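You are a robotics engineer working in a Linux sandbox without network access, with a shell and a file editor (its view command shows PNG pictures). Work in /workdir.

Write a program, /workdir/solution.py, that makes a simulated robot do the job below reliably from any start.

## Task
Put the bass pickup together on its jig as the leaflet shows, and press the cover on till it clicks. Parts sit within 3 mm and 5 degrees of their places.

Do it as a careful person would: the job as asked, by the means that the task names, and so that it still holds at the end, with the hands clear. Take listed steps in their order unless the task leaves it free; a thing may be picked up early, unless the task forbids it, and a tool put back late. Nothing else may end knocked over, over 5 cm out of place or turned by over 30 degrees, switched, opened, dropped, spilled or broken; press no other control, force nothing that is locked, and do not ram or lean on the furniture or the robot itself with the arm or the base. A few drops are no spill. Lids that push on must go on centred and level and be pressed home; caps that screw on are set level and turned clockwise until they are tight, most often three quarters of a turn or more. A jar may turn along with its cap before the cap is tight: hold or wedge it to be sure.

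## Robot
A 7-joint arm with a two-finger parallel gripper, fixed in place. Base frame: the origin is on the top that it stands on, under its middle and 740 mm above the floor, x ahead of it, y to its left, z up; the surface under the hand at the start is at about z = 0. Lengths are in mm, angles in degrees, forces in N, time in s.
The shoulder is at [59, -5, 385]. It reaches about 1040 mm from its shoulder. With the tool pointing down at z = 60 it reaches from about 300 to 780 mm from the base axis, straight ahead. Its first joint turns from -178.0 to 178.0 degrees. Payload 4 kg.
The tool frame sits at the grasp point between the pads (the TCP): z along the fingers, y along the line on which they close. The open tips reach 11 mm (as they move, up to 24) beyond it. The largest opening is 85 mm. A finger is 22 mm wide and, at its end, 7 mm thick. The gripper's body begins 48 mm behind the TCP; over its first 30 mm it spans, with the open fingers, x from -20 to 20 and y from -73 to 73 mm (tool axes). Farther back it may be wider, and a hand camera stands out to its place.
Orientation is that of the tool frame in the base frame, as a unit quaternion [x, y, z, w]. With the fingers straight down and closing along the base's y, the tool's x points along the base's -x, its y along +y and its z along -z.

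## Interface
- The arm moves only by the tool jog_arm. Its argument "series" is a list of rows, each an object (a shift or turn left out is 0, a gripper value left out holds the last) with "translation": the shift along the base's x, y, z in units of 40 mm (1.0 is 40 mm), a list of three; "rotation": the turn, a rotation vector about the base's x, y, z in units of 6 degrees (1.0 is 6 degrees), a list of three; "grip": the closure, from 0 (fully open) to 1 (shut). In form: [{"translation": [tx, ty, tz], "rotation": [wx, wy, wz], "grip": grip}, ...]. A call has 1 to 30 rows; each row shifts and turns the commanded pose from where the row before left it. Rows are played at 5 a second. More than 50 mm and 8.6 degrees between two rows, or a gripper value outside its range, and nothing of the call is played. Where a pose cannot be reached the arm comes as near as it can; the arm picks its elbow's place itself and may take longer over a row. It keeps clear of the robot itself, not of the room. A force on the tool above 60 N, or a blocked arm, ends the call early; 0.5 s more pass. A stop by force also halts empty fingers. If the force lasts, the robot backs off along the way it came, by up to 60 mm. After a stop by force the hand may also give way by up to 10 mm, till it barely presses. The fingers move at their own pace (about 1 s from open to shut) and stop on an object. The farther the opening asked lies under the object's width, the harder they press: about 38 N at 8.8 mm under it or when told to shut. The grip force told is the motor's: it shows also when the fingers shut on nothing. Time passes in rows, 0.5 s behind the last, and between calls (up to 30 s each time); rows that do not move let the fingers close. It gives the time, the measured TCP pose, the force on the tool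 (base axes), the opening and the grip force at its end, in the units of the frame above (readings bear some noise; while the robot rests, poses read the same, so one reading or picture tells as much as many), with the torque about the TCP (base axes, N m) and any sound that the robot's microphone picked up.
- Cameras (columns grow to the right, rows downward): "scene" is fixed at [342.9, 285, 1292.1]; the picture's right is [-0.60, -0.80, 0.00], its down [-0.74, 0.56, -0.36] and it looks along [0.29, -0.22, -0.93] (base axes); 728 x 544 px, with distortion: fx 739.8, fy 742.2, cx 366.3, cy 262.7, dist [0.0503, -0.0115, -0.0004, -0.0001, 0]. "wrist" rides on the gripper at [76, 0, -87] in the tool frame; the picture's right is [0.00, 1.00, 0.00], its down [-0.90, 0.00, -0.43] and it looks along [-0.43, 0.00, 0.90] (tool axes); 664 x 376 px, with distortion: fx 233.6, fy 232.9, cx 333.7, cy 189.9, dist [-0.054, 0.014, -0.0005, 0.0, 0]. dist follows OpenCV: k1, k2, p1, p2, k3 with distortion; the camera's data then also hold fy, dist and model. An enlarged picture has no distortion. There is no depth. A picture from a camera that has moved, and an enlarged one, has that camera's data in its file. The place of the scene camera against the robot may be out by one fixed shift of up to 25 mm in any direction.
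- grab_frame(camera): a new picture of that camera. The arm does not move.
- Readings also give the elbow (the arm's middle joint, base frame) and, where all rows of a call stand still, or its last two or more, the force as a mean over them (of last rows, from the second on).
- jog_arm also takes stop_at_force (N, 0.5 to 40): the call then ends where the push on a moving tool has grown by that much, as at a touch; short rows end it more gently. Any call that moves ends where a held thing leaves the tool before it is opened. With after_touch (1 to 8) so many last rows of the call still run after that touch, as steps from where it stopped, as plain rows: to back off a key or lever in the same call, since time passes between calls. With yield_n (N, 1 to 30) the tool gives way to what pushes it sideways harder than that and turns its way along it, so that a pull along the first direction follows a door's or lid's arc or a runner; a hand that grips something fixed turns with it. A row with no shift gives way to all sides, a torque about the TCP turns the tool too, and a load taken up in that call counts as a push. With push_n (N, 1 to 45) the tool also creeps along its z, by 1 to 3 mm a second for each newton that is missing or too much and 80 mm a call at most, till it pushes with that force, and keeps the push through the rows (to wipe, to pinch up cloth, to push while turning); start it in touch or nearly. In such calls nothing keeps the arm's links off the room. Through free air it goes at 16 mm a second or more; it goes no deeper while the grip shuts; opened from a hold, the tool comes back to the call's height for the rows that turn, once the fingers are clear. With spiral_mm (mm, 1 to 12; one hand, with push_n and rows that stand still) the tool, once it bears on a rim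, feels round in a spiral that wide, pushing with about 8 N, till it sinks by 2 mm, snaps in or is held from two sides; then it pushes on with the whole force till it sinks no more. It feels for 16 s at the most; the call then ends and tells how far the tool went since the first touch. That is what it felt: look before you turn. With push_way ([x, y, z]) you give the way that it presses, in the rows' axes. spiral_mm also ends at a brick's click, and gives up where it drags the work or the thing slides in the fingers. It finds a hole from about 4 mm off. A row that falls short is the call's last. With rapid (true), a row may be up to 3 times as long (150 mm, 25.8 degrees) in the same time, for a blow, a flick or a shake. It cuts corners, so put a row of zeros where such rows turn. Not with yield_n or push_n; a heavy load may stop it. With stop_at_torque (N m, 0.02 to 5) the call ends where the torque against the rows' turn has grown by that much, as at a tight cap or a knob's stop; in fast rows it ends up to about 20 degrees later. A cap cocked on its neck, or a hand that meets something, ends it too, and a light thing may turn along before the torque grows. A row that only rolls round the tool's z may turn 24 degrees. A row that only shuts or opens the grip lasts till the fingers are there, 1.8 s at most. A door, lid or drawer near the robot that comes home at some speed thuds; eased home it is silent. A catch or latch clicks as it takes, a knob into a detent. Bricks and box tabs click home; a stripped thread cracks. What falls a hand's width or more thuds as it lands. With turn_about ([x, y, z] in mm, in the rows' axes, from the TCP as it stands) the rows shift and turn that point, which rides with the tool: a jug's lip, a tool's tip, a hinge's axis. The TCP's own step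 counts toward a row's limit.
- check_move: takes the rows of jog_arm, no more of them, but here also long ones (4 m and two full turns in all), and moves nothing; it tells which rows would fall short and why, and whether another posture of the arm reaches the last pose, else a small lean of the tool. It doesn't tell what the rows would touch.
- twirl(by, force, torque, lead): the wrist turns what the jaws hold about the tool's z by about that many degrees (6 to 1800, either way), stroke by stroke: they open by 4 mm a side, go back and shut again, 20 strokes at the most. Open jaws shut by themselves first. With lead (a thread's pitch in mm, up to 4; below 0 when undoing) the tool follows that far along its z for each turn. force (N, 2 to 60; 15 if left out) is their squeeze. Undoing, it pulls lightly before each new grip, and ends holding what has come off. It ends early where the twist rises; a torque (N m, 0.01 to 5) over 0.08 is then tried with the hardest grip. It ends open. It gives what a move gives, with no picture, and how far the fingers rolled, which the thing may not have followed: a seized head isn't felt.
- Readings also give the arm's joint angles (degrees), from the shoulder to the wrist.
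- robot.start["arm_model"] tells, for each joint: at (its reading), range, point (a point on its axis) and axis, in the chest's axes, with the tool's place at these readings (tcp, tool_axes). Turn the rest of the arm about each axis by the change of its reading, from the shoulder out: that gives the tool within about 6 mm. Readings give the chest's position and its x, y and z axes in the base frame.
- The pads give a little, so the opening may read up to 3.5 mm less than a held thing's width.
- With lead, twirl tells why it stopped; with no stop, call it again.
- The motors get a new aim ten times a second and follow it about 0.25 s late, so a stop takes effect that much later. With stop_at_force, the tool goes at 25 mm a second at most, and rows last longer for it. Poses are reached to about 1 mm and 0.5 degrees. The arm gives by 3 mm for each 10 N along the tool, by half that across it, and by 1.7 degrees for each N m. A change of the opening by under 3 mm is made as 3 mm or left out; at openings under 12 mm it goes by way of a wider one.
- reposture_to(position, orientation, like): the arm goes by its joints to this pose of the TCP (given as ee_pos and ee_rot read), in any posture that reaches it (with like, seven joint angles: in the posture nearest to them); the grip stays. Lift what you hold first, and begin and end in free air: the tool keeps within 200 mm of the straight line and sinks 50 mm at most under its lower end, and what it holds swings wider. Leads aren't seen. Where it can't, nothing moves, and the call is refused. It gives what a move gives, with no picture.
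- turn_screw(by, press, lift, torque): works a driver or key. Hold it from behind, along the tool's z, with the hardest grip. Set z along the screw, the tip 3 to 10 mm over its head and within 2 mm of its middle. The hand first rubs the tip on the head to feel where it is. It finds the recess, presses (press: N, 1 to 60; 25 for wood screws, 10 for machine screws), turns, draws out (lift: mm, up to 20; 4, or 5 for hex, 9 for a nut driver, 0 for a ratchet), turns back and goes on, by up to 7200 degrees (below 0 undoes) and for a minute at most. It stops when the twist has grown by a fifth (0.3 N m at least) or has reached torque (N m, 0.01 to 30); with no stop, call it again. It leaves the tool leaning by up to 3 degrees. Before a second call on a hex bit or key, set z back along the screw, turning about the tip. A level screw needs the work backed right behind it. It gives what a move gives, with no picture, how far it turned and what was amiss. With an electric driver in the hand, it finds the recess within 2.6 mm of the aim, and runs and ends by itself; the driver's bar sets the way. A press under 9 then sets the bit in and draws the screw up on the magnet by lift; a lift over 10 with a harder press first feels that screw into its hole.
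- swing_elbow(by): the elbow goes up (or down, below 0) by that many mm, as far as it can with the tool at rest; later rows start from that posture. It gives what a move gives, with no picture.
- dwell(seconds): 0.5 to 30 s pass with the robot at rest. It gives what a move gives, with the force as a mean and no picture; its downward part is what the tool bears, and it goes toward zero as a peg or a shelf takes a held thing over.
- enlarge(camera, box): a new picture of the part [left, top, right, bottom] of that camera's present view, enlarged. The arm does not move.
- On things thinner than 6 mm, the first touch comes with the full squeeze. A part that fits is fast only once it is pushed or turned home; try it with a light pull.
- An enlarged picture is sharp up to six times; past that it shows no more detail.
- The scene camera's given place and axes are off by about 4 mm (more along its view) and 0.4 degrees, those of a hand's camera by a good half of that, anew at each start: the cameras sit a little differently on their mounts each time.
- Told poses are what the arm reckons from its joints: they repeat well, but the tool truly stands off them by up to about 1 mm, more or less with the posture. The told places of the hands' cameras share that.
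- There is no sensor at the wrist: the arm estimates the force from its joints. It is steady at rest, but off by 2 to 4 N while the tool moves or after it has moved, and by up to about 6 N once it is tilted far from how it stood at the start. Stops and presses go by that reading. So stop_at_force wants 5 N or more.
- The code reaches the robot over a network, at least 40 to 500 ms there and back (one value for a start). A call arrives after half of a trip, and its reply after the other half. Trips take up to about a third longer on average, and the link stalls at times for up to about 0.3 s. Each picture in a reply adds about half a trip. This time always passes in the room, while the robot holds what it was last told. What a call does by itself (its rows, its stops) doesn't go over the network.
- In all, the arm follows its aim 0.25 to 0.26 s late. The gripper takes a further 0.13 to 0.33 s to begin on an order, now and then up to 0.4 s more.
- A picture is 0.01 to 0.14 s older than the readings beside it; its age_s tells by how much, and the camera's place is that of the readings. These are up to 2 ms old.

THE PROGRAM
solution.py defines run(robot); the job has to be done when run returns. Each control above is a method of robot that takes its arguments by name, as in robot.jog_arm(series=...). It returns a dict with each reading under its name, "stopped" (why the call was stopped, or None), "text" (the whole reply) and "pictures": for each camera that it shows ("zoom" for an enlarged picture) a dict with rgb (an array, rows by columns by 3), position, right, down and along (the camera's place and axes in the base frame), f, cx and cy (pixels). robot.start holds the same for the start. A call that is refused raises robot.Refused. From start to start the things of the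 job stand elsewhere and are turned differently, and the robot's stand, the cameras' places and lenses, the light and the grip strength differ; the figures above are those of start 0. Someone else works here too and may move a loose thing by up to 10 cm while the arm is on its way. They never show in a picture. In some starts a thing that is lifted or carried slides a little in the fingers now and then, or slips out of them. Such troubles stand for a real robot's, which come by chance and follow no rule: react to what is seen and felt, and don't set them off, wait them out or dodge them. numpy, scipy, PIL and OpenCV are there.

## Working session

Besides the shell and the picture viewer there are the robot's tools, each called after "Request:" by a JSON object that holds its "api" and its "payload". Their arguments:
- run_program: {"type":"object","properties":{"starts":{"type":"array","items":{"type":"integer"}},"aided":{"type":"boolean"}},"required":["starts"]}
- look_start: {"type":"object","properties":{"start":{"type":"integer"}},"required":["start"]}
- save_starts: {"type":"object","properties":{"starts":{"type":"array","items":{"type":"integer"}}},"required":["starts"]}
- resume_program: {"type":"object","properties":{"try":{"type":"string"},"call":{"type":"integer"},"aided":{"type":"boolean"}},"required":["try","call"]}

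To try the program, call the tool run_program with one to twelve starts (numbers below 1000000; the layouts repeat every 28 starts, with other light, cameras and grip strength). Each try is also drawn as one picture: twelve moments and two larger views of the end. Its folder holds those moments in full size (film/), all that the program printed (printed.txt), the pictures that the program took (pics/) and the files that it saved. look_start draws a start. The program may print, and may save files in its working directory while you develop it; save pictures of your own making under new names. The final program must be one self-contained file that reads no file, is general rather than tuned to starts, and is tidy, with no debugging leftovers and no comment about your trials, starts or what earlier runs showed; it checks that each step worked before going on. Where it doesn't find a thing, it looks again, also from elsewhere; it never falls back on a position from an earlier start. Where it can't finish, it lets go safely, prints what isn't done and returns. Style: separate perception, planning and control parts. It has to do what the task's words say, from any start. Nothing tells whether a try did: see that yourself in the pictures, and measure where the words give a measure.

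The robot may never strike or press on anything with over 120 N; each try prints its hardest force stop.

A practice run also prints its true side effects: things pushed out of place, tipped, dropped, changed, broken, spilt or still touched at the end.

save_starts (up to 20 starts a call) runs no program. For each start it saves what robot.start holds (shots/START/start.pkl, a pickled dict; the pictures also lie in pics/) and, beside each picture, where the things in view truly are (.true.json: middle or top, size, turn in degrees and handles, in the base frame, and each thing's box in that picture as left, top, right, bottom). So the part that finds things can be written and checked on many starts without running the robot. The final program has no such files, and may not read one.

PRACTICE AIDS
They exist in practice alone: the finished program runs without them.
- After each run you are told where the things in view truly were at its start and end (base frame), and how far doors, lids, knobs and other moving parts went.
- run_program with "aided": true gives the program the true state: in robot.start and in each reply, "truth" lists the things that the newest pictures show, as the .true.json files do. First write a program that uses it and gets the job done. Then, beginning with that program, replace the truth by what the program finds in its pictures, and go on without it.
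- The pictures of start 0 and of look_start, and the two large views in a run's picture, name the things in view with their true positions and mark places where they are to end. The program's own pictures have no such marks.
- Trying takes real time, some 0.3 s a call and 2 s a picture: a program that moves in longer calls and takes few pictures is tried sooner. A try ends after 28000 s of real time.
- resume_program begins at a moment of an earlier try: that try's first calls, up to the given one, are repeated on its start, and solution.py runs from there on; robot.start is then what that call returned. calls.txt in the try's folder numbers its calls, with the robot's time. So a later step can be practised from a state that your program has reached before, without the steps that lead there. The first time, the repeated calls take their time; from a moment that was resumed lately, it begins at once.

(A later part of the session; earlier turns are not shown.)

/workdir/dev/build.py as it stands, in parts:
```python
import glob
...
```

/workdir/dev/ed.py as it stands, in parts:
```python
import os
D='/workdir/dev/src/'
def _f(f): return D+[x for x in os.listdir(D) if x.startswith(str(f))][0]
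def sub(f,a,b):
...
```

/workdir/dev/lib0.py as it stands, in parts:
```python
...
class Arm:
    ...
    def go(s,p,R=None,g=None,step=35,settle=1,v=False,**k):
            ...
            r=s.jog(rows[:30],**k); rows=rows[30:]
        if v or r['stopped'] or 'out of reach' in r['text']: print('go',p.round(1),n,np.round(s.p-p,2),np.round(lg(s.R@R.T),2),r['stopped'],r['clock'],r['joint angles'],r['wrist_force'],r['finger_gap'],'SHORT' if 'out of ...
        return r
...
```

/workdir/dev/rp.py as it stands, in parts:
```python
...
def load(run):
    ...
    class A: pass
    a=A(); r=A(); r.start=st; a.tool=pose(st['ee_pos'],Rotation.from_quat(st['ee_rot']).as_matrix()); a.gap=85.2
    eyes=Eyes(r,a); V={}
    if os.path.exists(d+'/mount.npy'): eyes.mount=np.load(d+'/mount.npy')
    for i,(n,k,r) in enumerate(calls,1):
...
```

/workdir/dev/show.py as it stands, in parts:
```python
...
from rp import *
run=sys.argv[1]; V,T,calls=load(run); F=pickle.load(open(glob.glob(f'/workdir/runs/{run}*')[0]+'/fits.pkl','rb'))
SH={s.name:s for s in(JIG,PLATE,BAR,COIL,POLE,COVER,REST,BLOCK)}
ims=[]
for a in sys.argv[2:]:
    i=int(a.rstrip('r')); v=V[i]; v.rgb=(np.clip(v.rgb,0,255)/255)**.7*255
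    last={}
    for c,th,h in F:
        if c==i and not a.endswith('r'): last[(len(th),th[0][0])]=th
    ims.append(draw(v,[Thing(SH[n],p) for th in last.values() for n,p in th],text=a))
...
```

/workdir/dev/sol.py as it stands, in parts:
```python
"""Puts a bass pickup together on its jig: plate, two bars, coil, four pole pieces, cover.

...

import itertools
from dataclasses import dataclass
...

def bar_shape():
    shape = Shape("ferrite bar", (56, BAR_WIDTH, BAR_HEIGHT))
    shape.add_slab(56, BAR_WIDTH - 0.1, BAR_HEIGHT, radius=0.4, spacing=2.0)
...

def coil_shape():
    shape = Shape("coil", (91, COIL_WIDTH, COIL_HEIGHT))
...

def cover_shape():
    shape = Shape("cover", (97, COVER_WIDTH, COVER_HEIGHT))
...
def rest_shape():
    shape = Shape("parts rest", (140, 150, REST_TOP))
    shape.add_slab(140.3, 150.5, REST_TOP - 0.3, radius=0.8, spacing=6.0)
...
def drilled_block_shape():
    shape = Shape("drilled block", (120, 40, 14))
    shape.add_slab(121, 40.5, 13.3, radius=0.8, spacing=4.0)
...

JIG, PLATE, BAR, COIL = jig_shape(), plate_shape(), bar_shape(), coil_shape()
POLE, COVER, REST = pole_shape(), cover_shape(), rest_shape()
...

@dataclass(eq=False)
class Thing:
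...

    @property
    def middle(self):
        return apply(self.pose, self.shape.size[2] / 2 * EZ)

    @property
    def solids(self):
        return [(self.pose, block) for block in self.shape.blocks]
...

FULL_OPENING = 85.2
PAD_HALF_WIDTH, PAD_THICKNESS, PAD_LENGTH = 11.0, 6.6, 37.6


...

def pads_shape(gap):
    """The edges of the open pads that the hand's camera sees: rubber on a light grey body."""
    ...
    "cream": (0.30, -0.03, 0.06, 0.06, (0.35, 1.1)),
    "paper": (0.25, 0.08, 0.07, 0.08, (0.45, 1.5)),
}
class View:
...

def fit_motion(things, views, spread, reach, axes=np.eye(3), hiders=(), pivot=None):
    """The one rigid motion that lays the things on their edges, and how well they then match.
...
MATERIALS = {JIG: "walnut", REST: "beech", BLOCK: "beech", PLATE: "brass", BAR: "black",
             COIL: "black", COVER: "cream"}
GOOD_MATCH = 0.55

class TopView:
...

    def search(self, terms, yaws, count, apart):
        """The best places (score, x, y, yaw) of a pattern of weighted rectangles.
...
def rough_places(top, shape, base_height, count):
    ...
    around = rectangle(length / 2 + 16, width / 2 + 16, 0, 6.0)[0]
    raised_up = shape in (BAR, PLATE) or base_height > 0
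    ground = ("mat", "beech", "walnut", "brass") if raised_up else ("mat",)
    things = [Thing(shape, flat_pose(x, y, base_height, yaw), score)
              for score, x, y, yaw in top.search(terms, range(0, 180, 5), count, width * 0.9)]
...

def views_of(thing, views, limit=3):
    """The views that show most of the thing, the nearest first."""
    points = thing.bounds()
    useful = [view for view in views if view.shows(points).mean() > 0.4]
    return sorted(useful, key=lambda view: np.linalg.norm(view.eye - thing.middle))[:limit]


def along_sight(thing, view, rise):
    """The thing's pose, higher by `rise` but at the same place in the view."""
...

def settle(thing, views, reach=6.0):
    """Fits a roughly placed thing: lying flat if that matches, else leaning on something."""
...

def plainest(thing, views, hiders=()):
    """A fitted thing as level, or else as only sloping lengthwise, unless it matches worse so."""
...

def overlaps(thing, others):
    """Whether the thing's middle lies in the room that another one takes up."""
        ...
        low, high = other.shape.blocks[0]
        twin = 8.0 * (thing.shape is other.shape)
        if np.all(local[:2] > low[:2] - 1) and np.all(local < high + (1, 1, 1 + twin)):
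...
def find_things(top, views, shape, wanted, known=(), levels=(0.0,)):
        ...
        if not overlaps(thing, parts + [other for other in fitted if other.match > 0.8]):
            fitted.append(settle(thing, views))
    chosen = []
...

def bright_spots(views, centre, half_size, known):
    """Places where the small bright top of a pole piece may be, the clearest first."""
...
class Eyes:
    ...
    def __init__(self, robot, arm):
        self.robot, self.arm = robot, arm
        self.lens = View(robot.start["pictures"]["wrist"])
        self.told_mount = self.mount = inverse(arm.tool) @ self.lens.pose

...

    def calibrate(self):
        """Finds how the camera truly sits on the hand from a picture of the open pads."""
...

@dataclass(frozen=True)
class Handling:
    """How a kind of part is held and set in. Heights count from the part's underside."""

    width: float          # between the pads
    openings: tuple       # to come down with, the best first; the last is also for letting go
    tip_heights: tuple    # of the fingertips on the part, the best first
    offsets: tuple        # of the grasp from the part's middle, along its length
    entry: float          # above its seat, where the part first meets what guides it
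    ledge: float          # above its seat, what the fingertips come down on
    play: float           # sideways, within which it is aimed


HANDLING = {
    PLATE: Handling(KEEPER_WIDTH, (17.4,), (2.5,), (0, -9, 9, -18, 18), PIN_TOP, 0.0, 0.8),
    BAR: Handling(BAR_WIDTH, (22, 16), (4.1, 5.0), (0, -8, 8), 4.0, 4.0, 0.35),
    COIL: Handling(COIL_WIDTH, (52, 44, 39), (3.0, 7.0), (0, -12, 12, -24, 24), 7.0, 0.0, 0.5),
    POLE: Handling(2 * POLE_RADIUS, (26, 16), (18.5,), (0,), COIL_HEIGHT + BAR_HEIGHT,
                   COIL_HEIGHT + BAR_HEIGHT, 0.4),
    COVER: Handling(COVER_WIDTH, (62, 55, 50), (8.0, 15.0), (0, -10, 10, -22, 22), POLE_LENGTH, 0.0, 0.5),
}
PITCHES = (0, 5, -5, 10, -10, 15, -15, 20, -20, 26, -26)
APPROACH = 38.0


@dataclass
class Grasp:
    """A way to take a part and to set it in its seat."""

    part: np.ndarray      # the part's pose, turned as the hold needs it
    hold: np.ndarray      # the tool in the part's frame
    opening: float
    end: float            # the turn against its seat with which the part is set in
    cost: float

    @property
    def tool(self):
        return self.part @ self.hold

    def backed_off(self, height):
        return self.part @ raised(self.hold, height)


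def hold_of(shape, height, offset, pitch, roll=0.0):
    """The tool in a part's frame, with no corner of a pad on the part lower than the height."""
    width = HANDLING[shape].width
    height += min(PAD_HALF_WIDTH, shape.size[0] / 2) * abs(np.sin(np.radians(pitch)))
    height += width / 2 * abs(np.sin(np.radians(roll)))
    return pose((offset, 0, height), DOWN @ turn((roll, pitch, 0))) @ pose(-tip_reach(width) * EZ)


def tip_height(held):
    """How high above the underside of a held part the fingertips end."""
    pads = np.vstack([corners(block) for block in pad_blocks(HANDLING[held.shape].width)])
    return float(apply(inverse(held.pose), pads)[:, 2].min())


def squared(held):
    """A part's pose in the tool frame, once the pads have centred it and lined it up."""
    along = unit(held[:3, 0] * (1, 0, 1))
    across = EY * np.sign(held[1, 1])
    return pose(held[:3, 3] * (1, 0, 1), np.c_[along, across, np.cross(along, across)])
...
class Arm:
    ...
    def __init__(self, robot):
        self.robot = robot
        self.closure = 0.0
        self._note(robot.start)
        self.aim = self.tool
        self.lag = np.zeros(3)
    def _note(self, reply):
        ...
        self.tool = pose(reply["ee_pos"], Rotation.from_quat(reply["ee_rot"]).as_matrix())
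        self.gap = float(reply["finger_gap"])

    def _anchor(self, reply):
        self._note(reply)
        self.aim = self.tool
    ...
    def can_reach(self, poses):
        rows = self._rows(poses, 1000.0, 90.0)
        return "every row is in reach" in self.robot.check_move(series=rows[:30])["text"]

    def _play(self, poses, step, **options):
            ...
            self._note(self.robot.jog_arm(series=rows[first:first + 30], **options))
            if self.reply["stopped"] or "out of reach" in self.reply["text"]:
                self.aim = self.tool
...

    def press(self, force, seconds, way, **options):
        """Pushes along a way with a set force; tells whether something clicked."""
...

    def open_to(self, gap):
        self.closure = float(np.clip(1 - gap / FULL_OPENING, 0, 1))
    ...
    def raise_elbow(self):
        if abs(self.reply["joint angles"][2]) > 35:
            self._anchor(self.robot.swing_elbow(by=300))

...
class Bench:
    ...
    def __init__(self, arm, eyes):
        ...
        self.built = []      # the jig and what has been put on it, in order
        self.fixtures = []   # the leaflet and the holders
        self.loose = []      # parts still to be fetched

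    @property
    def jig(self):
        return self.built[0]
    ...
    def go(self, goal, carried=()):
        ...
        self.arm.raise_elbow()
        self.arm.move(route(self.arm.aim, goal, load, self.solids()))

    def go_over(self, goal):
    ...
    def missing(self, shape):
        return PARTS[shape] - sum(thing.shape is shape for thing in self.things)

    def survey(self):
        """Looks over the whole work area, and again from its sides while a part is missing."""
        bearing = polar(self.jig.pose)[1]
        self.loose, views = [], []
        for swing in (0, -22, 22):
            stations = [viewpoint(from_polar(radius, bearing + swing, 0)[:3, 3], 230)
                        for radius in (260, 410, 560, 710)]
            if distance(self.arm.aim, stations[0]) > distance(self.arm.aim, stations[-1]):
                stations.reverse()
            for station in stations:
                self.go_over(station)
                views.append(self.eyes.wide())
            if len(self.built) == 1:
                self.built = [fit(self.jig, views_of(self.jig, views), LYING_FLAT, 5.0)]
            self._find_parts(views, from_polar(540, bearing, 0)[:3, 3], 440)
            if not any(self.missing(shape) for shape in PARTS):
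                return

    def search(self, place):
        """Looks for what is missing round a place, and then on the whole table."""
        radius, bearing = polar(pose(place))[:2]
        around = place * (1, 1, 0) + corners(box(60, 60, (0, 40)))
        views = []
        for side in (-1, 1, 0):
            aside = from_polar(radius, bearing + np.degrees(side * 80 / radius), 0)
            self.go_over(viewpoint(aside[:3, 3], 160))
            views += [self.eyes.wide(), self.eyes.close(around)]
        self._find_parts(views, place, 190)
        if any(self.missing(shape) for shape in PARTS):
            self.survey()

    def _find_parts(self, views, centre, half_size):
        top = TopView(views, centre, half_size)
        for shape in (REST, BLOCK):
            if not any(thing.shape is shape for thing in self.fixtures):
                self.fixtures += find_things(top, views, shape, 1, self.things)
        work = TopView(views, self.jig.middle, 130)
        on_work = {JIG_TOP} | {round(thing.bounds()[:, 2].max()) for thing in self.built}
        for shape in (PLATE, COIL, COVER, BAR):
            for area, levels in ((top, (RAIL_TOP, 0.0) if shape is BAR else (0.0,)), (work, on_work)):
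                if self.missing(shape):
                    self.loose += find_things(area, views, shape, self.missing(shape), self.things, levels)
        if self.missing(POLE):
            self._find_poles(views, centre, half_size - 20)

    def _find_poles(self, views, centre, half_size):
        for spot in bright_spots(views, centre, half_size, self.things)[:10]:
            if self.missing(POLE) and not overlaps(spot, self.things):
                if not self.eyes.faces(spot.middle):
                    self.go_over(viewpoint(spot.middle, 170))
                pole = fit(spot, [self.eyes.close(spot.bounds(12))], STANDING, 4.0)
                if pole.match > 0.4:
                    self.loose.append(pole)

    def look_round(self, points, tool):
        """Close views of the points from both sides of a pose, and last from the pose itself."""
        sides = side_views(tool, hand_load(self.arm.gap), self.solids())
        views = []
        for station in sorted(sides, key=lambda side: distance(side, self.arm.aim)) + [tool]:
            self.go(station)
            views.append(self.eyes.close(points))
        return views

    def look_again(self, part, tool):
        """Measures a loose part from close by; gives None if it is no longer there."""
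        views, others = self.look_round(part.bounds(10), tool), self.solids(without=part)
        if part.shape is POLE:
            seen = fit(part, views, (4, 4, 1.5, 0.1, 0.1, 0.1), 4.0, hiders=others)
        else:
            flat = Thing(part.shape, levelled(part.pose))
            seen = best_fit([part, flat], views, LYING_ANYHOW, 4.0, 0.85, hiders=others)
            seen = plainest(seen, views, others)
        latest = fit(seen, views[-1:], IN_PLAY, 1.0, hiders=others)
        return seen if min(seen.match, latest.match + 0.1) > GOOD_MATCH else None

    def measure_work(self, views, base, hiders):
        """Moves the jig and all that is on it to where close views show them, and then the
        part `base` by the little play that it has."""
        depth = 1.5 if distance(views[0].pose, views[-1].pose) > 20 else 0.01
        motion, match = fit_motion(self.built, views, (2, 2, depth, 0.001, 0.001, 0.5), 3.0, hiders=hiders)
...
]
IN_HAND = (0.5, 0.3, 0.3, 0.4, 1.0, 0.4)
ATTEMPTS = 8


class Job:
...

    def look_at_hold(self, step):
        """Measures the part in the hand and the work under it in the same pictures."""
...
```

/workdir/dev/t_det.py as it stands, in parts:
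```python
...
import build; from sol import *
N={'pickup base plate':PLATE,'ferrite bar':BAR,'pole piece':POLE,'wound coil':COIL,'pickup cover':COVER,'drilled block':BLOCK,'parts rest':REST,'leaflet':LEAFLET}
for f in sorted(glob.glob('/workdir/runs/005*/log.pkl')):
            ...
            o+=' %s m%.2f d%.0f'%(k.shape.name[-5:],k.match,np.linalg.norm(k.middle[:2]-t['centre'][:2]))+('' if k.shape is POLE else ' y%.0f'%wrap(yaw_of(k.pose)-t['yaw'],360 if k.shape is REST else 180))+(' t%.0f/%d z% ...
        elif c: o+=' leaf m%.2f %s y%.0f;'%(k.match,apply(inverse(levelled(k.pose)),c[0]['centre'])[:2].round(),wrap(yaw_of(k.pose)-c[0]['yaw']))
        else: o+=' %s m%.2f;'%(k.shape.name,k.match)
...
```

View /workdir/v/a.png

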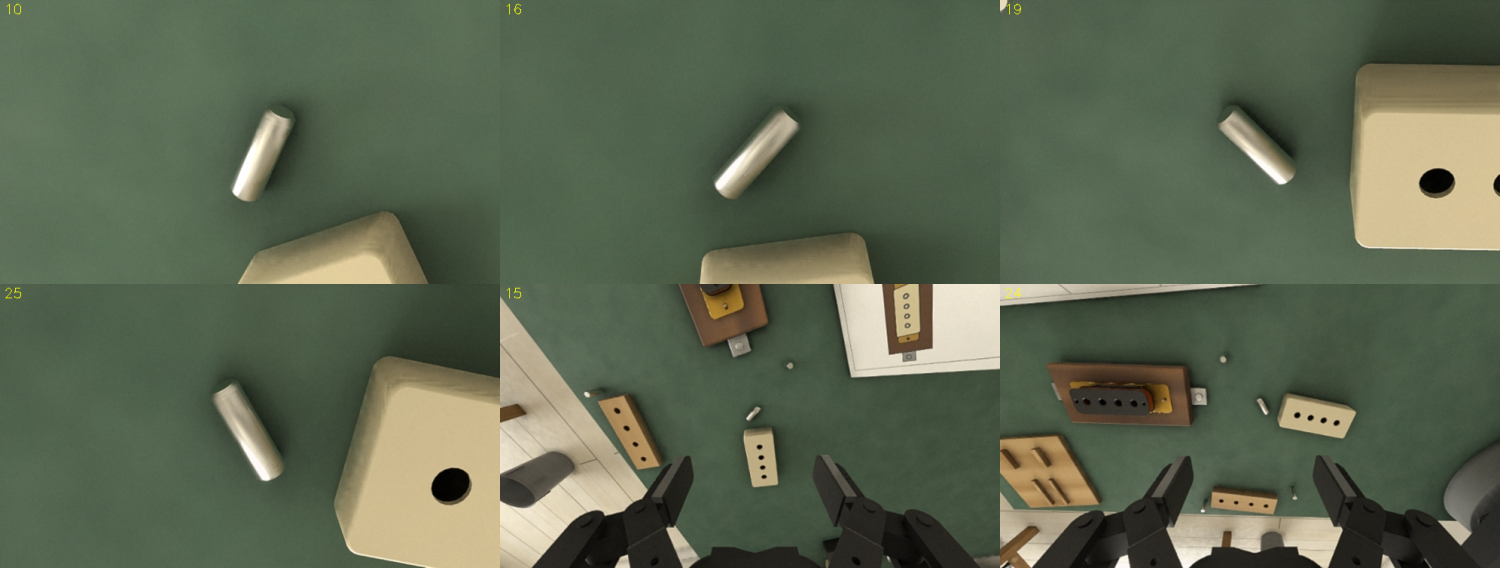

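```bash
cd /workdir/dev; cp -r src src_v1; python3 - <<'E'
from ed import *
# ---------------- models
between(20,'def bar_shape','def coil_shape','''def bar_shape(name, width, height):
    shape = Shape(name, (56, width, height))
    shape.add_slab(56, width - 0.1, height, radius=0.4, spacing=2.0)
    for end, side in itertools.product((-1, 1), repeat=2):
        upright = np.outer(np.linspace(1.5, height - 1.5, 4), EZ) + (end * 28, side * (width / 2 - 0.05), 0)
        shape.add_edge(upright, EZ, end * EX, side * EY, 0.4)
    for end, face in itertools.product((-1, 1), repeat=2):
        across = np.outer(np.linspace(-0.38, 0.38, 8), width * EY) + (end * 28, 0, (1 + face) * height / 2)
        shape.add_edge(across, EY, end * EX, face * EZ, 0.4, crease=True)
    return shape


''')
sub(20,'def cover_shape','''def lying_pole_shape():
    """The bright part of a pole piece on its side; its flanks mirror what it lies on."""
    shape = Shape("fallen pole piece", (POLE_LENGTH, 8, 8))
    shape.add_block(POLE_LENGTH / 2, POLE_RADIUS, (0, 2 * POLE_RADIUS))
    arc = np.radians(np.linspace(20, 160, 12))
    fan, axis = np.c_[0 * arc, np.cos(arc), np.sin(arc)], POLE_RADIUS * EZ
    for end in (-1, 1):
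        shape.add_edge(axis + 3.8 * fan + end * 12.5 * EX, np.cross(EX, fan), end * EX, fan, crease=True)
    for quarter in range(4):
        _, face_a, face_b = turn((90 * quarter + 37, 0, 0)).T
        line = np.outer(np.linspace(-10, 10, 12), EX) + axis + 3.4 * (face_a + face_b)
        shape.add_edge(line, EX, face_a, face_b, 3.4)
    return shape


def cover_shape''')
between(20,'JIG, PLATE, BAR, COIL = ','@dataclass(eq=False)','''JIG, REST, BLOCK, LEAFLET = jig_shape(), rest_shape(), drilled_block_shape(), leaflet_shape()
PLATE, COIL, POLE, COVER = plate_shape(), coil_shape(), pole_shape(), cover_shape()
BAR = bar_shape("ferrite bar", BAR_WIDTH, BAR_HEIGHT)
BAR_ON_EDGE = bar_shape("ferrite bar on its edge", BAR_HEIGHT, BAR_WIDTH)
LYING_POLE = lying_pole_shape()
FALLEN = {BAR_ON_EDGE: BAR, LYING_POLE: POLE}


''')
sub(20,'''    @property
    def middle(self):''','''    @property
    def kind(self):
        return FALLEN.get(self.shape, self.shape)

    @property
    def middle(self):''')
sub(20,'''

FULL_OPENING =''','''

def top_of(solids):
    return max(apply(frame, corners(block))[:, 2].max() for frame, block in solids)


FULL_OPENING =''')
sub(30,'''    "paper":''','''    "steel": (0.27, 0.04, 0.09, 0.09, (0.3, 1.6)),
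    "paper":''')
# ---------------- detection
sub(35,'''             COIL: "black", COVER: "cream"}''','''             COIL: "black", COVER: "cream", LYING_POLE: "steel"}''')
sub(35,'''    raised_up = shape in (BAR, PLATE) or base_height > 0
    ground = ("mat", "beech", "walnut", "brass") if raised_up else ("mat",)
''','''    on_mat = shape in (JIG, REST, BLOCK)
    ground = ("mat",) if on_mat else ("mat", "beech", "walnut", "brass")
''')
between(35,'def views_of','def along_sight','''def views_of(thing, views, limit=3):
    """The views that show most of the thing, the finest first."""
    points = thing.bounds()
    useful = [view for view in views if view.shows(points).mean() > 0.4]
    return sorted(useful, key=lambda view: np.linalg.norm(view.eye - thing.middle) / view.focal)[:limit]


''')
between(35,'def settle','def plainest','''def other_way_up(thing):
    """A bar that lies on its other side in the same place; other things stay as they are."""
    shape = {BAR: BAR_ON_EDGE, BAR_ON_EDGE: BAR}.get(thing.shape)
    return [Thing(shape, thing.pose)] if shape else []


def leaning_fit(thing, views, reach, hiders=()):
    """Fits a thing that may lean on something, from a spread of slopes."""
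    def tipped(start, roll, pitch, shift=0.0):
        centre = pose(thing.shape.size[2] / 2 * EZ)
        return Thing(thing.shape, start @ centre @ pose((shift, 0, 0), turn((roll, pitch, 0))) @ inverse(centre))

    slopes = ((3, 0, 0), (9, 0, -8), (9, 0, 8), (14, 0, -13), (14, 0, 13), (14, 0, 0), (6, 20, 0),
              (6, -20, 0), (12, 0, -24), (12, 0, 24), (-4, 0, -15), (-4, 0, 15), (2, 38, 0), (2, -38, 0))
    guesses = [tipped(along_sight(thing, views[0], rise), roll, pitch) for rise, roll, pitch in slopes]
    best = best_fit(guesses, views, LYING_ANYHOW, reach, 0.92, hiders=hiders)
    if 0.4 < best.match < 0.92:
        guesses = [tipped(best.pose, 0, pitch, shift) for shift in (0, -5, 5) for pitch in (0, -5, 5)]
        guesses += [tipped(best.pose, roll, 0) for roll in (-14, 14)]
        best = best_fit(guesses, views, LYING_ANYHOW, reach * 0.7, 0.92, hiders=hiders)
    return best


def settle(thing, views, hiders=(), reach=6.0):
    """Fits a roughly placed thing: lying flat if that matches, else leaning on something."""
    views = views_of(thing, views)
    if not views:
        return Thing(thing.shape, thing.pose)
    best = fit(thing, views, LYING_FLAT, reach, hiders=hiders)
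    if thing.shape in (JIG, REST, BLOCK) or best.match > 0.85:
        return best
    for guess in other_way_up(thing):
        other = fit(guess, views, LYING_FLAT, reach, hiders=hiders)
        best = other if other.match > best.match + 0.08 else best
    if best.match < 0.82:
        leaning = leaning_fit(thing, views, reach, hiders)
        if leaning.match > best.match + 0.12 and leaning.bounds()[:, 2].min() > -4:
            best = leaning
    return best


''')
sub(35,'twin = 8.0 * (thing.shape is other.shape)','twin = 8.0 * (thing.kind is other.kind)')
sub(35,'''            fitted.append(settle(thing, views))''','''            fitted.append(settle(thing, views, solids_of(known)))''')
between(35,'def bright_spots',None,'''def rests_on(thing, known):
    """Whether a small thing is clear of the known ones and has the table or one of them under it."""
    solids = solids_of(known) + [TABLE]
    under = [(thing.pose, box(2, 2, (-5, 0)))]
    return clearance(thing.solids, solids) > -3.5 and clearance(under, solids) < 1.5


def bright_spots(top, level):
    """Places where the small bright top of a pole piece may be, if it stands at that level."""
    colours = top.colours(level + POLE_LENGTH)
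    steel = np.log(np.maximum(colours[..., 0] * colours[..., 2], 0.3)) / 2
    disc = cv2.getStructuringElement(cv2.MORPH_ELLIPSE, (15, 15))
    spots = cv2.GaussianBlur(cv2.morphologyEx(steel, cv2.MORPH_TOPHAT, disc), (0, 0), 2.0)
    strokes = [cv2.line(np.zeros((25, 25), np.uint8), tuple(12 - end), tuple(12 + end), 1)
               for end in np.round(circle(0, 12, 16)[0][:8, :2]).astype(int)]
    spots -= np.max([cv2.morphologyEx(spots, cv2.MORPH_OPEN, line) for line in strokes], axis=0)
    poles = []
    for _ in range(150):
        _, contrast, _, cell = cv2.minMaxLoc(spots)
        if contrast < 0.15:
            break
        cv2.circle(spots, cell, 9, 0.0, -1)
        place = flat_pose(*top.place(cell), level)
        ground = top.share(apply(place, circle(0, 13, 24)[0]), "mat") if level == 0 else 0.5
        if ground > 0.2:
            poles.append(Thing(POLE, place, contrast * (0.5 + ground)))
    return poles


def pole_hints(views, centre, half_size, known, levels, fallen):
    """Places where a pole piece may stand, or lie if it has fallen; the clearest first."""
    top = TopView(views, centre, half_size, cell=1.0)
    hints = [hint for level in levels
             for hint in (rough_places(top, LYING_POLE, level, 12) if fallen else bright_spots(top, level))]
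    chosen = []
    for hint in sorted(hints, key=lambda hint: -hint.match):
        if rests_on(hint, known) and not overlaps(hint, list(known) + chosen):
            chosen.append(hint)
    return chosen
''')
# ---------------- planning
between(50,'@dataclass(frozen=True)\nclass Handling',None,'''PITCHES = (0, 5, -5, 10, -10, 15, -15, 20, -20, 26, -26)
ACROSS, ENDWISE = (0, 180), (90, 270)
APPROACH = 38.0


@dataclass(frozen=True)
class Grip:
    """A way to hold a kind of part. Heights count from the part's underside."""

    width: float              # between the pads
    openings: tuple           # to come down with, the best first; the last is also for letting go
    tip_heights: tuple        # of the fingertips on the part, the best first
    offsets: tuple            # from the part's middle, square to the line on which the pads close
    turns: tuple = ACROSS     # of the hand against the part
    pitches: tuple = PITCHES  # of the hand, about the line on which the pads close
    rolls: tuple = (0,)
    righting: float = 0.0     # the change of pitch that sets a fallen part upright


SLIGHT, ASKEW = (0, 3, -3, 6, -6), (0, 8, -8, 17, -17)

# The first grip of an upright part is for assembly; the others move it to a free spot.
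GRIPS = {
    PLATE: (Grip(KEEPER_WIDTH, (17.4,), (2.5,), (0, -9, 9, -18, 18)),
            Grip(38.0, (56, 46), (0.8, 2.0), (0, -14, 14, -26, 26), rolls=ASKEW)),
    BAR: (Grip(BAR_WIDTH, (22, 16), (4.1,), (0, -8, 8)),
          Grip(BAR_WIDTH, (22, 16), (1.5, 5.0), (0, -14, 14, -26, 26), rolls=ASKEW),
          Grip(56.0, (70, 62), (2.0, 5.0), (0, -6, 6), ENDWISE)),
    COIL: (Grip(COIL_WIDTH, (52, 44, 39), (1.0, 7.0), (0, -12, 12, -24, 24), rolls=SLIGHT),
           Grip(COIL_WIDTH, (46, 39), (3.0, 8.0), (0, -20, 20, -36, 36), rolls=ASKEW)),
    POLE: (Grip(2 * POLE_RADIUS, (26, 16), (18.5,), (0,), tuple(range(0, 360, 15))),
           Grip(2 * POLE_RADIUS, (16,), (18.5, 22.5), (0, -7, 7), tuple(range(0, 360, 30)))),
    COVER: (Grip(COVER_WIDTH, (62, 55, 50), (8.0, 15.0), (0, -10, 10, -22, 22), rolls=SLIGHT),
            Grip(COVER_WIDTH, (56, 50), (10.0, 17.0), (0, -22, 22, -40, 40), rolls=ASKEW)),
    BAR_ON_EDGE: (Grip(56.0, (70, 62), (3.2, 4.5), (3,), ENDWISE, (-15, -10, -20), righting=64),
                  Grip(BAR_HEIGHT, (22, 15), (1.5, 5.5), (0, -14, 14, -26, 26), rolls=ASKEW),
                  Grip(56.0, (70, 62), (2.0, 5.5), (0, -7, 7), ENDWISE)),
    LYING_POLE: (Grip(2 * POLE_RADIUS, (24, 15), (0.7,), (0,), ACROSS, (-30, -34, -27), righting=90),
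                 Grip(2 * POLE_RADIUS, (24, 15), (0.8, 2.3), (0, -9, 9, -16, 16)),
                 Grip(POLE_LENGTH, (40, 32), (0.8, 3.5), (0, -5, 5, -9, 9), ENDWISE)),
}


@dataclass
class Grasp:
    """A way to take a part."""

    part: Thing
    grip: Grip
    hold: np.ndarray      # the tool in the part's frame
    cost: float
    opening: float = 0.0
    end: float = None     # the part's turn against its seat; None if it goes to a free spot first

    def tool(self, height=0.0):
        return self.part.pose @ raised(self.hold, height)

    def held(self, tool):
        """The part in the tool's frame, once the pads have centred it and lined it up."""
        part = Thing(self.part.shape, inverse(tool) @ self.part.pose)
        across = part.pose[:3, :3] @ unit(self.hold[:3, 1] * (1, 1, 0))
        twist = unit(np.cross(across, EY)) * np.degrees(np.arccos(np.clip(across[1], -1, 1)))
        return Thing(part.shape, pose(part.middle * (1, 0, 1), turn(twist)) @ shifted(part.pose, -part.middle))


def twist_cost(tool):
    return (abs(polar(tool)[3]) / 90) ** 3


def holds(part, grip):
    """The grasps of one grip that are in reach; no corner of a pad on the part is too low."""
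    for yaw, height, offset, pitch, roll in itertools.product(
            grip.turns, grip.tip_heights, grip.offsets, grip.pitches, grip.rolls):
        overhang = min(PAD_HALF_WIDTH, part.shape.size[int(grip.turns == ENDWISE)] / 2)
        tip = height + np.abs(np.sin(np.radians([pitch, roll]))) @ (overhang, grip.width / 2)
        hold = (spin((0, 0, yaw)) @ pose((offset, 0, tip), DOWN @ turn((roll, pitch, 0)))
                @ pose(-tip_reach(grip.width) * EZ))
        tool = part.pose @ hold
        if in_reach(tool) and in_reach(raised(tool, 2 * APPROACH)):
            cost = abs(offset) / 12 + abs(pitch - grip.pitches[0]) / 6 + (pitch < 0) * 0.3 + abs(roll) ** 0.7
            yield Grasp(part, grip, hold, cost + twist_cost(tool) + 2.0 * grip.tip_heights.index(height))


def with_room(grasp, solids):
    """Gives the grasp the best opening that has room on its way in; tells whether there is one."""
    way_in, options = [grasp.tool(height) for height in (0, 12, 25, APPROACH)], []
    room_above = clearance(swept(hand_load(FULL_OPENING), way_in[-1:]), solids, 12.0)
    for rank, opening in enumerate(grasp.grip.openings):
        room = min(clearance(swept(hand_load(opening), way_in), solids, 5.0), room_above)
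        if room > 0.4:
            options.append((0.7 * rank + 0.6 * (5.0 - room) + 0.2 * (12.0 - room_above), opening))
    if options:
        grasp.cost, grasp.opening = grasp.cost + min(options)[0], min(options)[1]
    return bool(options)


def best_grasps(options, usable, count=6):
    chosen = []
    for grasp in sorted(options, key=lambda grasp: grasp.cost):
        if len(chosen) >= count and grasp.cost > chosen[count - 1].cost:
            break
        if usable(grasp):
            chosen = sorted(chosen + [grasp], key=lambda grasp: grasp.cost)
    return chosen[:count]


def seating_grasps(part, seat, solids):
    """The ways to take a part straight to its seat, the best first."""
    def usable(grasp):
        held, ends = grasp.held(grasp.tool()), []
        body = [solid for solid in hand_load(grasp.grip.width) if solid[1][1, 2] < -20]
        for end in np.array(ACROSS) - 15 * round(yaw_of(grasp.hold) / 15):
            placed = seat @ spin((0, 0, end)) @ inverse(held.pose)
            room = clearance(swept(body, [placed]), solids, 12.0) if in_reach(placed) else 0.0
            if room > 0.5:
                ends.append((twist_cost(placed) + 0.2 * (12.0 - room), end))
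        if ends:
            grasp.cost, grasp.end = grasp.cost + min(ends)[0], min(ends)[1]
        return bool(ends) and with_room(grasp, solids)

    return [] if part.shape in FALLEN else best_grasps(holds(part, GRIPS[part.shape][0]), usable)


def parking_pose(held, grip, spots, solids):
    """The tool's pose that sets a held part upright on the first of the spots that has room."""
    upright = held.pose[:3, :3].T @ turn((0, grip.righting, 0))
    upright = turn((0, 0, -heading(upright[:, 1]) - 90)) @ upright
    load = hand_load(grip.openings[0]) + held.solids
    things = [solid for solid in solids if solid is not TABLE]
    for spot, twist in itertools.product(spots, (0, -45, 45, -90, 90)):
        tool = pose(spot, turn((0, 0, polar(pose(spot))[1] + twist)) @ upright)
        tool = shifted(tool, spot - apply(tool, held.middle))
        lowest = [apply(tool, points)[:, 2].min() for points in (held.bounds(), pad_corners(grip.width))]
        tool = raised(tool, -min(lowest))
        if (in_reach(tool) and in_reach(raised(tool, 2 * APPROACH))
                and clearance(swept(load, [tool]), things, 12.0) >= 12.0
                and clearance(swept(load, [tool]), [TABLE], 1.0) > -1.0):
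            return tool
    return None


def parking_grasps(part, spots, solids):
    """The ways to move a part to a free spot, and to set it upright there if it has fallen."""
    def usable(grasp):
        return with_room(grasp, solids) and parking_pose(
            grasp.held(grasp.tool()), grasp.grip, spots, solids) is not None

    for grip in GRIPS[part.shape][part.shape not in FALLEN:]:
        yield from best_grasps(holds(part, grip), usable, 3)
''')
sub(20,'def pads_shape','''def pad_corners(gap):
    return np.vstack([corners(block) for block in pad_blocks(gap)])


def pads_shape''')
# ---------------- control
sub(60,'''        self.gap = float(reply["finger_gap"])
''','''        self.gap = float(reply["finger_gap"])
        sounds = " ".join(line for line in reply["text"].splitlines() if line.startswith("heard"))
        self.heard_click |= "snap" in sounds or "click" in sounds
''')
sub(60,'''        self.closure = 0.0
''','''        self.closure = 0.0
        self.heard_click = False
''')
between(60,'    def press(','    def open_to','''    def press(self, force, seconds):
        """Pushes straight down with a set force."""
        rows = [{"grip": self.closure}] * int(5 * seconds)
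        self._anchor(self.robot.jog_arm(series=rows, push_n=force, push_way=[0, 0, -1]))

    def rise(self, height):
        self.move([raised(self.aim, height)], step=12.0)

''')
sub(40,'''        self.lens = View(robot.start["pictures"]["wrist"])
''','''        self.lens = View(robot.grab_frame(camera="wrist")["pictures"]["wrist"])
''')
# ---------------- bench
sub(70,'''        self.loose = []      # parts still to be fetched
''','''        self.loose = []      # parts still to be fetched
        self.ghosts = []     # what seemed to be a part and was none at a closer look
        self.mat = []        # places where the bare mat was seen
''')
sub(70,'''        self.arm.move(route(self.arm.aim, goal, load, self.solids()))
''','''        self.arm.move(route(self.arm.aim, goal, load, self.solids()), step=20.0 if carried else 36.0)
''')
sub(70,'''sum(thing.shape is shape for thing in self.things)
''','''sum(thing.kind is shape for thing in self.things)

    def free_spots(self, near):
        """Places on the mat with much room round them, the roomiest and nearest first."""
        solids = solids_of(self.things)
        rooms = [clearance([(pose(spot), box(1, 1, (0, 30)))], solids, 80.0) for spot in self.mat]
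        costs = [np.linalg.norm(spot - near) / 10 - room for spot, room in zip(self.mat, rooms)]
        return [self.mat[index] for index in np.argsort(costs)[:40] if rooms[index] > 30]
''')
between(70,'    def survey(self)','    def search(','''    def survey(self):
        """Looks over the whole work area, and again from its sides while a part is missing."""
        bearing = polar(self.jig.pose)[1]
        centre, views = from_polar(540, bearing, 0)[:3, 3], []
        self.ghosts = []
        for swing in (0, -22, 22):
            stations = [viewpoint(from_polar(radius, bearing + swing, 0)[:3, 3], 230)
                        for radius in (260, 410, 560, 710)]
            if distance(self.arm.aim, stations[0]) > distance(self.arm.aim, stations[-1]):
                stations.reverse()
            for station in stations:
                self.go_over(station)
                views.append(self.eyes.wide())
            if swing == 0:
                self.loose = []
                self._note_mat(TopView(views, centre, 440), bearing)
            if len(self.built) == 1:
                self.built = [fit(self.jig, views_of(self.jig, views), LYING_FLAT, 5.0)]
            self._find_parts(views, centre, 440)
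            if not any(self.missing(shape) for shape in PARTS):
                return

    def _note_mat(self, top, bearing):
        ring = np.vstack([circle(0, radius, 16)[0] for radius in (20, 45, 70)])
        spots = [from_polar(radius, bearing + swing, 0)[:3, 3]
                 for radius in range(330, 700, 30) for swing in range(-32, 33, 4)]
        self.mat = [spot for spot in spots
                    if top.share(spot + ring, "mat", "black", "cream", "brass", "steel") > 0.9
                    and top.share(spot + ring, "mat") > 0.6]

''')
between(70,'    def _find_parts','    def look_round','''    def _find_parts(self, views, centre, half_size):
        top, work = TopView(views, centre, half_size), TopView(views, self.jig.middle, 130)
        for shape in (REST, BLOCK):
            if not any(thing.shape is shape for thing in self.fixtures):
                self.fixtures += find_things(top, views, shape, 1, self.things)
        on_work = {round(thing.bounds()[:, 2].max()) for thing in self.built if thing.shape is not POLE}
        for shape in (PLATE, COIL, COVER, BAR):
            for area, levels in ((top, (RAIL_TOP, 0) if shape is BAR else (0,)), (work, on_work)):
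                if self.missing(shape):
                    self.loose += find_things(area, views, shape, self.missing(shape),
                                              self.things + self.ghosts, levels)
        above = sorted(on_work | {REST_TOP, RAIL_TOP})
        for fallen, levels in ((False, [0]), (True, [0] + above), (False, above)):
            if self.missing(POLE):
                self._confirm_poles(pole_hints(views, centre, half_size - 20, self.things, levels, fallen))

    def _confirm_poles(self, hints):
        for hint in [hint for hint in hints if not overlaps(hint, self.ghosts)][:8]:
            if self.missing(POLE) and not overlaps(hint, self.things):
                if not self.eyes.faces(hint.middle):
                    self.go_over(viewpoint(hint.middle, 170))
                spread = STANDING if hint.shape is POLE else LYING_FLAT
                pole = fit(hint, [self.eyes.close(hint.bounds(12))], spread, 4.0)
                if pole.match > 0.45:
                    self.loose.append(pole)

    def screens(self, without=None):
        """What hides edges: the other things, and the pockets, whose rims mislead."""
        pockets = [(thing.pose, box(36, 19, (0, KEEPER_TOP + 0.5)))
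                   for thing in self.built if thing.shape is PLATE]
        return solids_of(thing for thing in self.things if thing is not without) + pockets

''')
between(70,'    def look_again','    def measure_work','''    def look_again(self, part, tool):
        """Measures a loose part from close by; gives None if it is no longer there."""
        views, others = self.look_round(part.bounds(10), tool), self.screens(without=part)
        if part.shape is POLE:
            seen = fit(part, views, (4, 4, 1.5, 0.1, 0.1, 0.1), 4.0, hiders=others)
        else:
            guesses = [part, Thing(part.shape, levelled(part.pose))] + other_way_up(part)
            seen = best_fit(guesses, views, LYING_ANYHOW, 4.0, 0.85, hiders=others)
            if seen.match < 0.7:
                leaning = leaning_fit(seen, views, 4.0, others)
                seen = leaning if leaning.match > seen.match + 0.1 else seen
            seen = plainest(seen, views, others)
        latest = fit(seen, views[-1:], IN_PLAY, 1.0, hiders=others)
        return seen if min(seen.match, latest.match + 0.1) > GOOD_MATCH else None

''')
# ---------------- job
between(80,'@dataclass(frozen=True)\nclass Step',None,'''@dataclass(frozen=True)
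class Step:
    """A part and its seat on something that is already built. Heights count from the seat."""

    title: str
    shape: Shape
    base: Shape
    place: tuple
    entry: float      # where the part first meets what guides it
    ledge: float      # what the fingertips come down on
    play: float       # sideways, within which the part is aimed


COIL_TOP = BAR_HEIGHT + COIL_HEIGHT
STEPS = [
    Step("base plate on the jig", PLATE, JIG, (0, 0, JIG_TOP), PIN_TOP, 0.0, 0.8),
    *[Step(f"ferrite bar {number}", BAR, PLATE, (0, y, PLATE_THICKNESS), 4.0, 4.0, 0.35)
      for number, y in enumerate((-POCKET_OFFSET, POCKET_OFFSET), 1)],
    Step("coil on its posts", COIL, PLATE, (0, 0, PLATE_THICKNESS + BAR_HEIGHT), 7.0, 0.0, 0.5),
    *[Step(f"pole piece {number}", POLE, COIL, (x, 0, -BAR_HEIGHT), COIL_TOP, COIL_TOP, 0.4)
      for number, x in enumerate(POLE_PLACES, 1)],
    Step("cover pressed on", COVER, COIL, (0, 0, -BAR_HEIGHT), POLE_LENGTH, 0.0, 0.5),
]
IN_HAND = (0.5, 0.3, 0.3, 0.4, 1.0, 0.4)
SLID = (2.0, 0.3, 3.0, 0.6, 6.0, 0.6)
ATTEMPTS = 12


class Job:
    def __init__(self, robot):
        self.arm = Arm(robot)
        self.eyes = Eyes(robot, self.arm)
        self.bench = Bench(self.arm, self.eyes)
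        self.to_do = list(STEPS)
        self.grasp = None    # how the hand holds a part
        self.held = None     # that part, with its pose in the tool frame
        self.misses = 0      # grasps that failed in this step

    def base(self, step):
        return next(thing for thing in self.bench.built if thing.shape is step.base)

    def seat(self, step):
        return self.base(step).pose @ pose(step.place)

    def assemble(self):
        self.bench.explore()
        while self.to_do:
            self.install(self.to_do[0])
            self.to_do.pop(0)

    def install(self, step):
        """Brings a part to its seat, and takes it up again wherever it ends until it sits there."""
        self.misses, self.arm.heard_click = 0, False
        for _ in range(ATTEMPTS):
            try:
                self.fetch(step)
                if self.grasp.end is None or not self.set_in(step):
                    self.park()
            except Trouble as trouble:
                print(f"{step.title}: {trouble}")
                self.put_by()
            part = self.let_go()
            if part and distance(part.pose, self.seat(step)) < 50 and self.check(step):
                return
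            if not part:
                self.bench.survey()
            elif self.bench.missing(step.shape):
                self.bench.search(part.middle)
        raise Trouble(f"{step.title} failed again and again")

    def choose(self, step):
        """The best grasp that the arm can reach: straight to the seat, else by a free spot."""
        bench = self.bench
        parts = [part for part in bench.loose if part.kind is step.shape]
        direct = sorted((grasp for part in parts
                         for grasp in seating_grasps(part, self.seat(step), bench.solids(part))),
                        key=lambda grasp: grasp.cost)
        detours = (grasp for part in parts
                   for grasp in parking_grasps(part, bench.free_spots(part.middle), bench.solids(part)))
        reachable = filter(self.can_reach, itertools.chain(direct[:6], detours))
        options = list(itertools.islice(reachable, 2 * self.misses + 1))
        if not options:
            raise Trouble(f"there is no way to take a {step.shape.name}")
        return options[-1]

    def can_reach(self, grasp):
        way = route(self.arm.aim, grasp.tool(APPROACH), hand_load(FULL_OPENING), self.bench.solids())
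        return self.arm.can_reach(way[1:-3:max(len(way) // 8, 1)] + way[-2:] + [grasp.tool()])

    def find_grasp(self, step):
        """Goes to a part and measures it there; plans anew if it is not where it was seen."""
        for _ in range(5):
            self.arm.raise_elbow()
            grasp = self.choose(step)
            part = grasp.part
            seen = self.bench.look_again(part, grasp.tool(APPROACH))
            if seen is None:
                self.bench.loose.remove(part)
                self.bench.ghosts.append(part)
                self.bench.search(part.middle)
                continue
            same = (seen.shape is part.shape and distance(seen.pose, part.pose) < 4
                    and angle_between(seen.pose, part.pose) < 6)
            part.shape, part.pose = seen.shape, seen.pose
            if same:
                return grasp
        raise Trouble(f"no {step.shape.name} stays where it is seen")

    def fetch(self, step):
        arm, grasp = self.arm, self.find_grasp(step)
        part, grip, up = grasp.part, grasp.grip, grasp.part.pose[:3, 2]
        self.misses += 1
        arm.open_to(grasp.opening)
        arm.home_in(grasp.tool(part.shape.size[2] - min(grip.tip_heights) + 5), up, 0.7)
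        if arm.feel(grasp.tool(), up) > 2.0:
            raise Trouble("the fingers met something on their way down")
        arm.shut()
        self.grasp, self.held = grasp, grasp.held(arm.tool)
        self.bench.loose.remove(part)
        if not grip.width - 1.5 < arm.gap < grip.width + (1.5 if grasp.end is not None else 4):
            arm.open_to(grasp.opening)
            raise Trouble(f"the fingers did not close well on the {part.shape.name}")
        self.misses -= 1
        arm.rise(32)

    def look_at_hold(self, step):
        """Measures the part in the hand and the work under it in the same pictures."""
        part = Thing(step.shape, self.arm.tool @ self.held.pose)
        both = np.vstack([part.bounds(8), Thing(step.shape, self.seat(step)).bounds(8)])
        near = both[apply(inverse(self.arm.tool), both)[:, 0] > 0]
        near = np.vstack([near + 14 * self.arm.tool[:3, 0], near - 18 * self.arm.tool[:3, 0]])
        views = [self.eyes.close(np.vstack([both, self.base(step).bounds()])), self.eyes.close(near)]
        tool = views[0].tool
        part = fit_in_hand(self.held, tool, views)
        self.held = Thing(part.shape, inverse(tool) @ part.pose, part.match)
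        self.bench.measure_work(views, self.base(step), part.solids)

    def set_in(self, step):
        """Lowers the held part into its seat; tells whether it went all the way down."""
        arm = self.arm

        def tool_at(height):
            return self.seat(step) @ flat_pose(0, 0, height, self.grasp.end) @ inverse(self.held.pose)

        for _ in range(3):
            self.bench.go(tool_at(step.entry + 8), self.held.solids)
            self.look_at_hold(step)
            arm.home_in(tool_at(step.entry + 2.5), EZ, step.play)
            tips = apply(inverse(self.held.pose), pad_corners(self.grasp.grip.width))[:, 2].min()
            left = arm.feel(tool_at(max(step.ledge - tips, 0.0) - 1.5), EZ) - 1.5
            if step.shape is COVER and left < 5:
                for force in (30, 42):
                    arm.press(force, 3)
                    if arm.heard_click:
                        return True
            elif left < (5 if step.shape is POLE else 1.3):
                return True
            arm.rise(tool_at(step.entry + 8)[2, 3] - arm.tool[2, 3])
        return False

    def park(self):
        """Sets the held part down on a free spot, so that it can be taken afresh."""
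        spots = self.bench.free_spots(self.arm.tool[:3, 3])
        tool = parking_pose(self.held, self.grasp.grip, spots, self.bench.solids())
        if tool is None:
            raise Trouble("there is no free spot to set the part down")
        self.bench.go(raised(tool, 22), self.held.solids)
        self.arm.home_in(raised(tool, 8), EZ, 1.5)
        self.arm.feel(raised(tool, -1.5), EZ)

    def put_by(self):
        """After a trouble: sets down what the fingers still hold, if that can be done."""
        if self.held and self.arm.closure == 1 and self.arm.gap > 3:
            with contextlib.suppress(Trouble):
                self.arm.rise(15)
                self.park()

    def let_go(self):
        """Opens the hand and takes it up; gives the part where the hand had it last."""
        part = self.held and Thing(self.held.shape, self.arm.tool @ self.held.pose)
        if part:
            self.arm.open_to(self.grasp.grip.openings[-1])
        self.held = self.grasp = None
        self.arm.rise(APPROACH)
        self.arm.open_to(FULL_OPENING)
        return part

    def inspect(self, step):
        """Measures the work and what lies at the step's seat."""
        bench, part = self.bench, Thing(step.shape, self.seat(step))
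        station = self.arm.aim
        if distance(station, part.pose) > 110 or not self.eyes.faces(part.middle):
            station = viewpoint(part.middle, part.pose[2, 3] + 85)
        station = raised_clear(station, hand_load(FULL_OPENING), bench.solids() + part.solids, 14.0)
        views = bench.look_round(np.vstack([part.bounds(14), self.base(step).bounds()]), station)
        bench.measure_work(views, self.base(step), part.solids)
        seat, hiders = self.seat(step), bench.screens() if step.shape is not COVER else []
        if step.shape is POLE:
            guesses = [Thing(POLE, raised(seat, height)) for height in (0, 4, 9)]
            return best_fit(guesses, views, (0.5, 0.5, 4, 0.1, 0.1, 0.1), 3.0, 0.65, hiders=hiders)
        return fit(Thing(step.shape, seat), views, (2, 2, 2, 2, 2, 2), 4.0, seat[:3, :3], hiders)

    def check(self, step):
        """Looks whether the part sits in its place. If it lies askew there, it counts as loose."""
        for _ in range(2):
            part, seat = self.inspect(step), self.seat(step)
            off = np.abs(part.bounds() - Thing(step.shape, seat).bounds()).max(0)
            in_line = part.match > 0.5 and np.hypot(*off[:2]) < 2.0
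            if step.shape is not POLE or not in_line or off[2] < 1.5:
                break
            self.push_down(part, seat)
        if step.shape is COVER:
            seated = self.arm.heard_click and in_line and off[2] < 2.0
        else:
            seated = in_line and off[2] < (1.5 if step.shape is POLE else 1.2)
        if seated:
            self.bench.built.append(Thing(step.shape, levelled(part.pose, seat[2, 3])))
        elif part.match > 0.8:
            self.bench.loose.append(part)
        return seated

    def push_down(self, pole, seat):
        """Pushes a pole piece that stands high in its hole home with the shut fingertips."""
        _, bearing, _, twist, _, pitch = polar(self.arm.aim)
        ends = [seat @ pose(POLE_LENGTH * EZ, turn((0, 0, end)) @ DOWN) @ pose(-tip_reach(0) * EZ)
                for end in ACROSS]
        tool = min(ends, key=lambda end: angle_between(end, self.arm.aim))
        self.arm.shut()
        self.bench.go(raised(tool, pole.pose[2, 3] - seat[2, 3] + 20))
        self.arm.home_in(raised(tool, pole.pose[2, 3] - seat[2, 3] + 4), EZ, 1.0)
        self.arm.feel(raised(tool, -1.5), EZ)
        self.let_go()

    def withdraw(self):
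        """Leaves the hand empty and well clear of the work."""
        self.put_by()
        with contextlib.suppress(Trouble):
            self.let_go()
            self.arm.rise(max(200 - self.arm.tool[2, 3], 0))


def run(robot):
    job = Job(robot)
    try:
        job.assemble()
    except (Trouble, robot.Refused) as trouble:
        print(f"Stopped: {trouble}. Not done: {', '.join(step.title for step in job.to_do)}.")
    job.withdraw()
''')
sub(80,'''IN_HAND = (0.5, 0.3, 0.3, 0.4, 1.0, 0.4)
SLID = (2.0, 0.3, 3.0, 0.6, 6.0, 0.6)
''','')
sub(80,'''        _, bearing, _, twist, _, pitch = polar(self.arm.aim)
''','')
sub(35,'GOOD_MATCH = 0.55','''IN_HAND = (0.5, 0.3, 0.3, 0.4, 1.0, 0.4)
SLID_IN_HAND = (2.0, 0.3, 3.0, 0.6, 6.0, 0.6)
GOOD_MATCH = 0.55''')
sub(35,'def overlaps','''def fit_in_hand(held, tool, views):
    """Fits a held part where it was gripped, or else where it has slid between the pads."""
    axes = tool[:3, :3]
    part = fit(Thing(held.shape, tool @ held.pose), views, IN_HAND, 2.0, axes)
    if part.match < 0.85:
        pads = pose(tip_reach(10) * EZ)
        guesses = [Thing(held.shape, tool @ pads @ pose((x, 0, z), turn((0, pitch, 0))) @ inverse(pads) @ held.pose)
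                   for pitch in (0, -5, 5, -11, 11) for x, z in ((0, 0), (0, 3), (-4, 0), (4, 0))]
        slid = best_fit(guesses, views, SLID_IN_HAND, 3.0, 0.92, axes)
        part = slid if slid.match > part.match + 0.12 else part
    return part


def overlaps''')
sub('00','import itertools','import contextlib\nimport itertools')
sub(20,'''def top_of(solids):
    return max(apply(frame, corners(block))[:, 2].max() for frame, block in solids)


''','')
E
cat > wrap.py <<'E'
"""Development wrapper: records all calls, logs fits and errors against the truth."""
import sys,pickle,time,traceback,os,glob
sys.path.insert(0,'/workdir/dev')
import numpy as np, sol
from sol import *
np.set_printoptions(suppress=True,precision=2,linewidth=220)
N={'pickup base plate':PLATE,'ferrite bar':BAR,'pole piece':POLE,'wound coil':COIL,'pickup cover':COVER,'drilled block':BLOCK,'parts rest':REST,'leaflet':LEAFLET}
SH={s.name:s for s in(JIG,PLATE,BAR,COIL,POLE,COVER,REST,BLOCK,LEAFLET,BAR_ON_EDGE,LYING_POLE)}
class Rec:
    def __init__(s,robot):
        s.r=robot; s.start=robot.start; s.Refused=robot.Refused; s.calls=[]; s.truth=robot.start.get('truth'); s.f=open('log.txt','w'); s.clock=0; s.fits=[]; s.states={}; s.drop=None
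    def __getattr__(s,name):
        def call(**k):
            try: r=getattr(s.r,name)(**k)
            except s.Refused as e:
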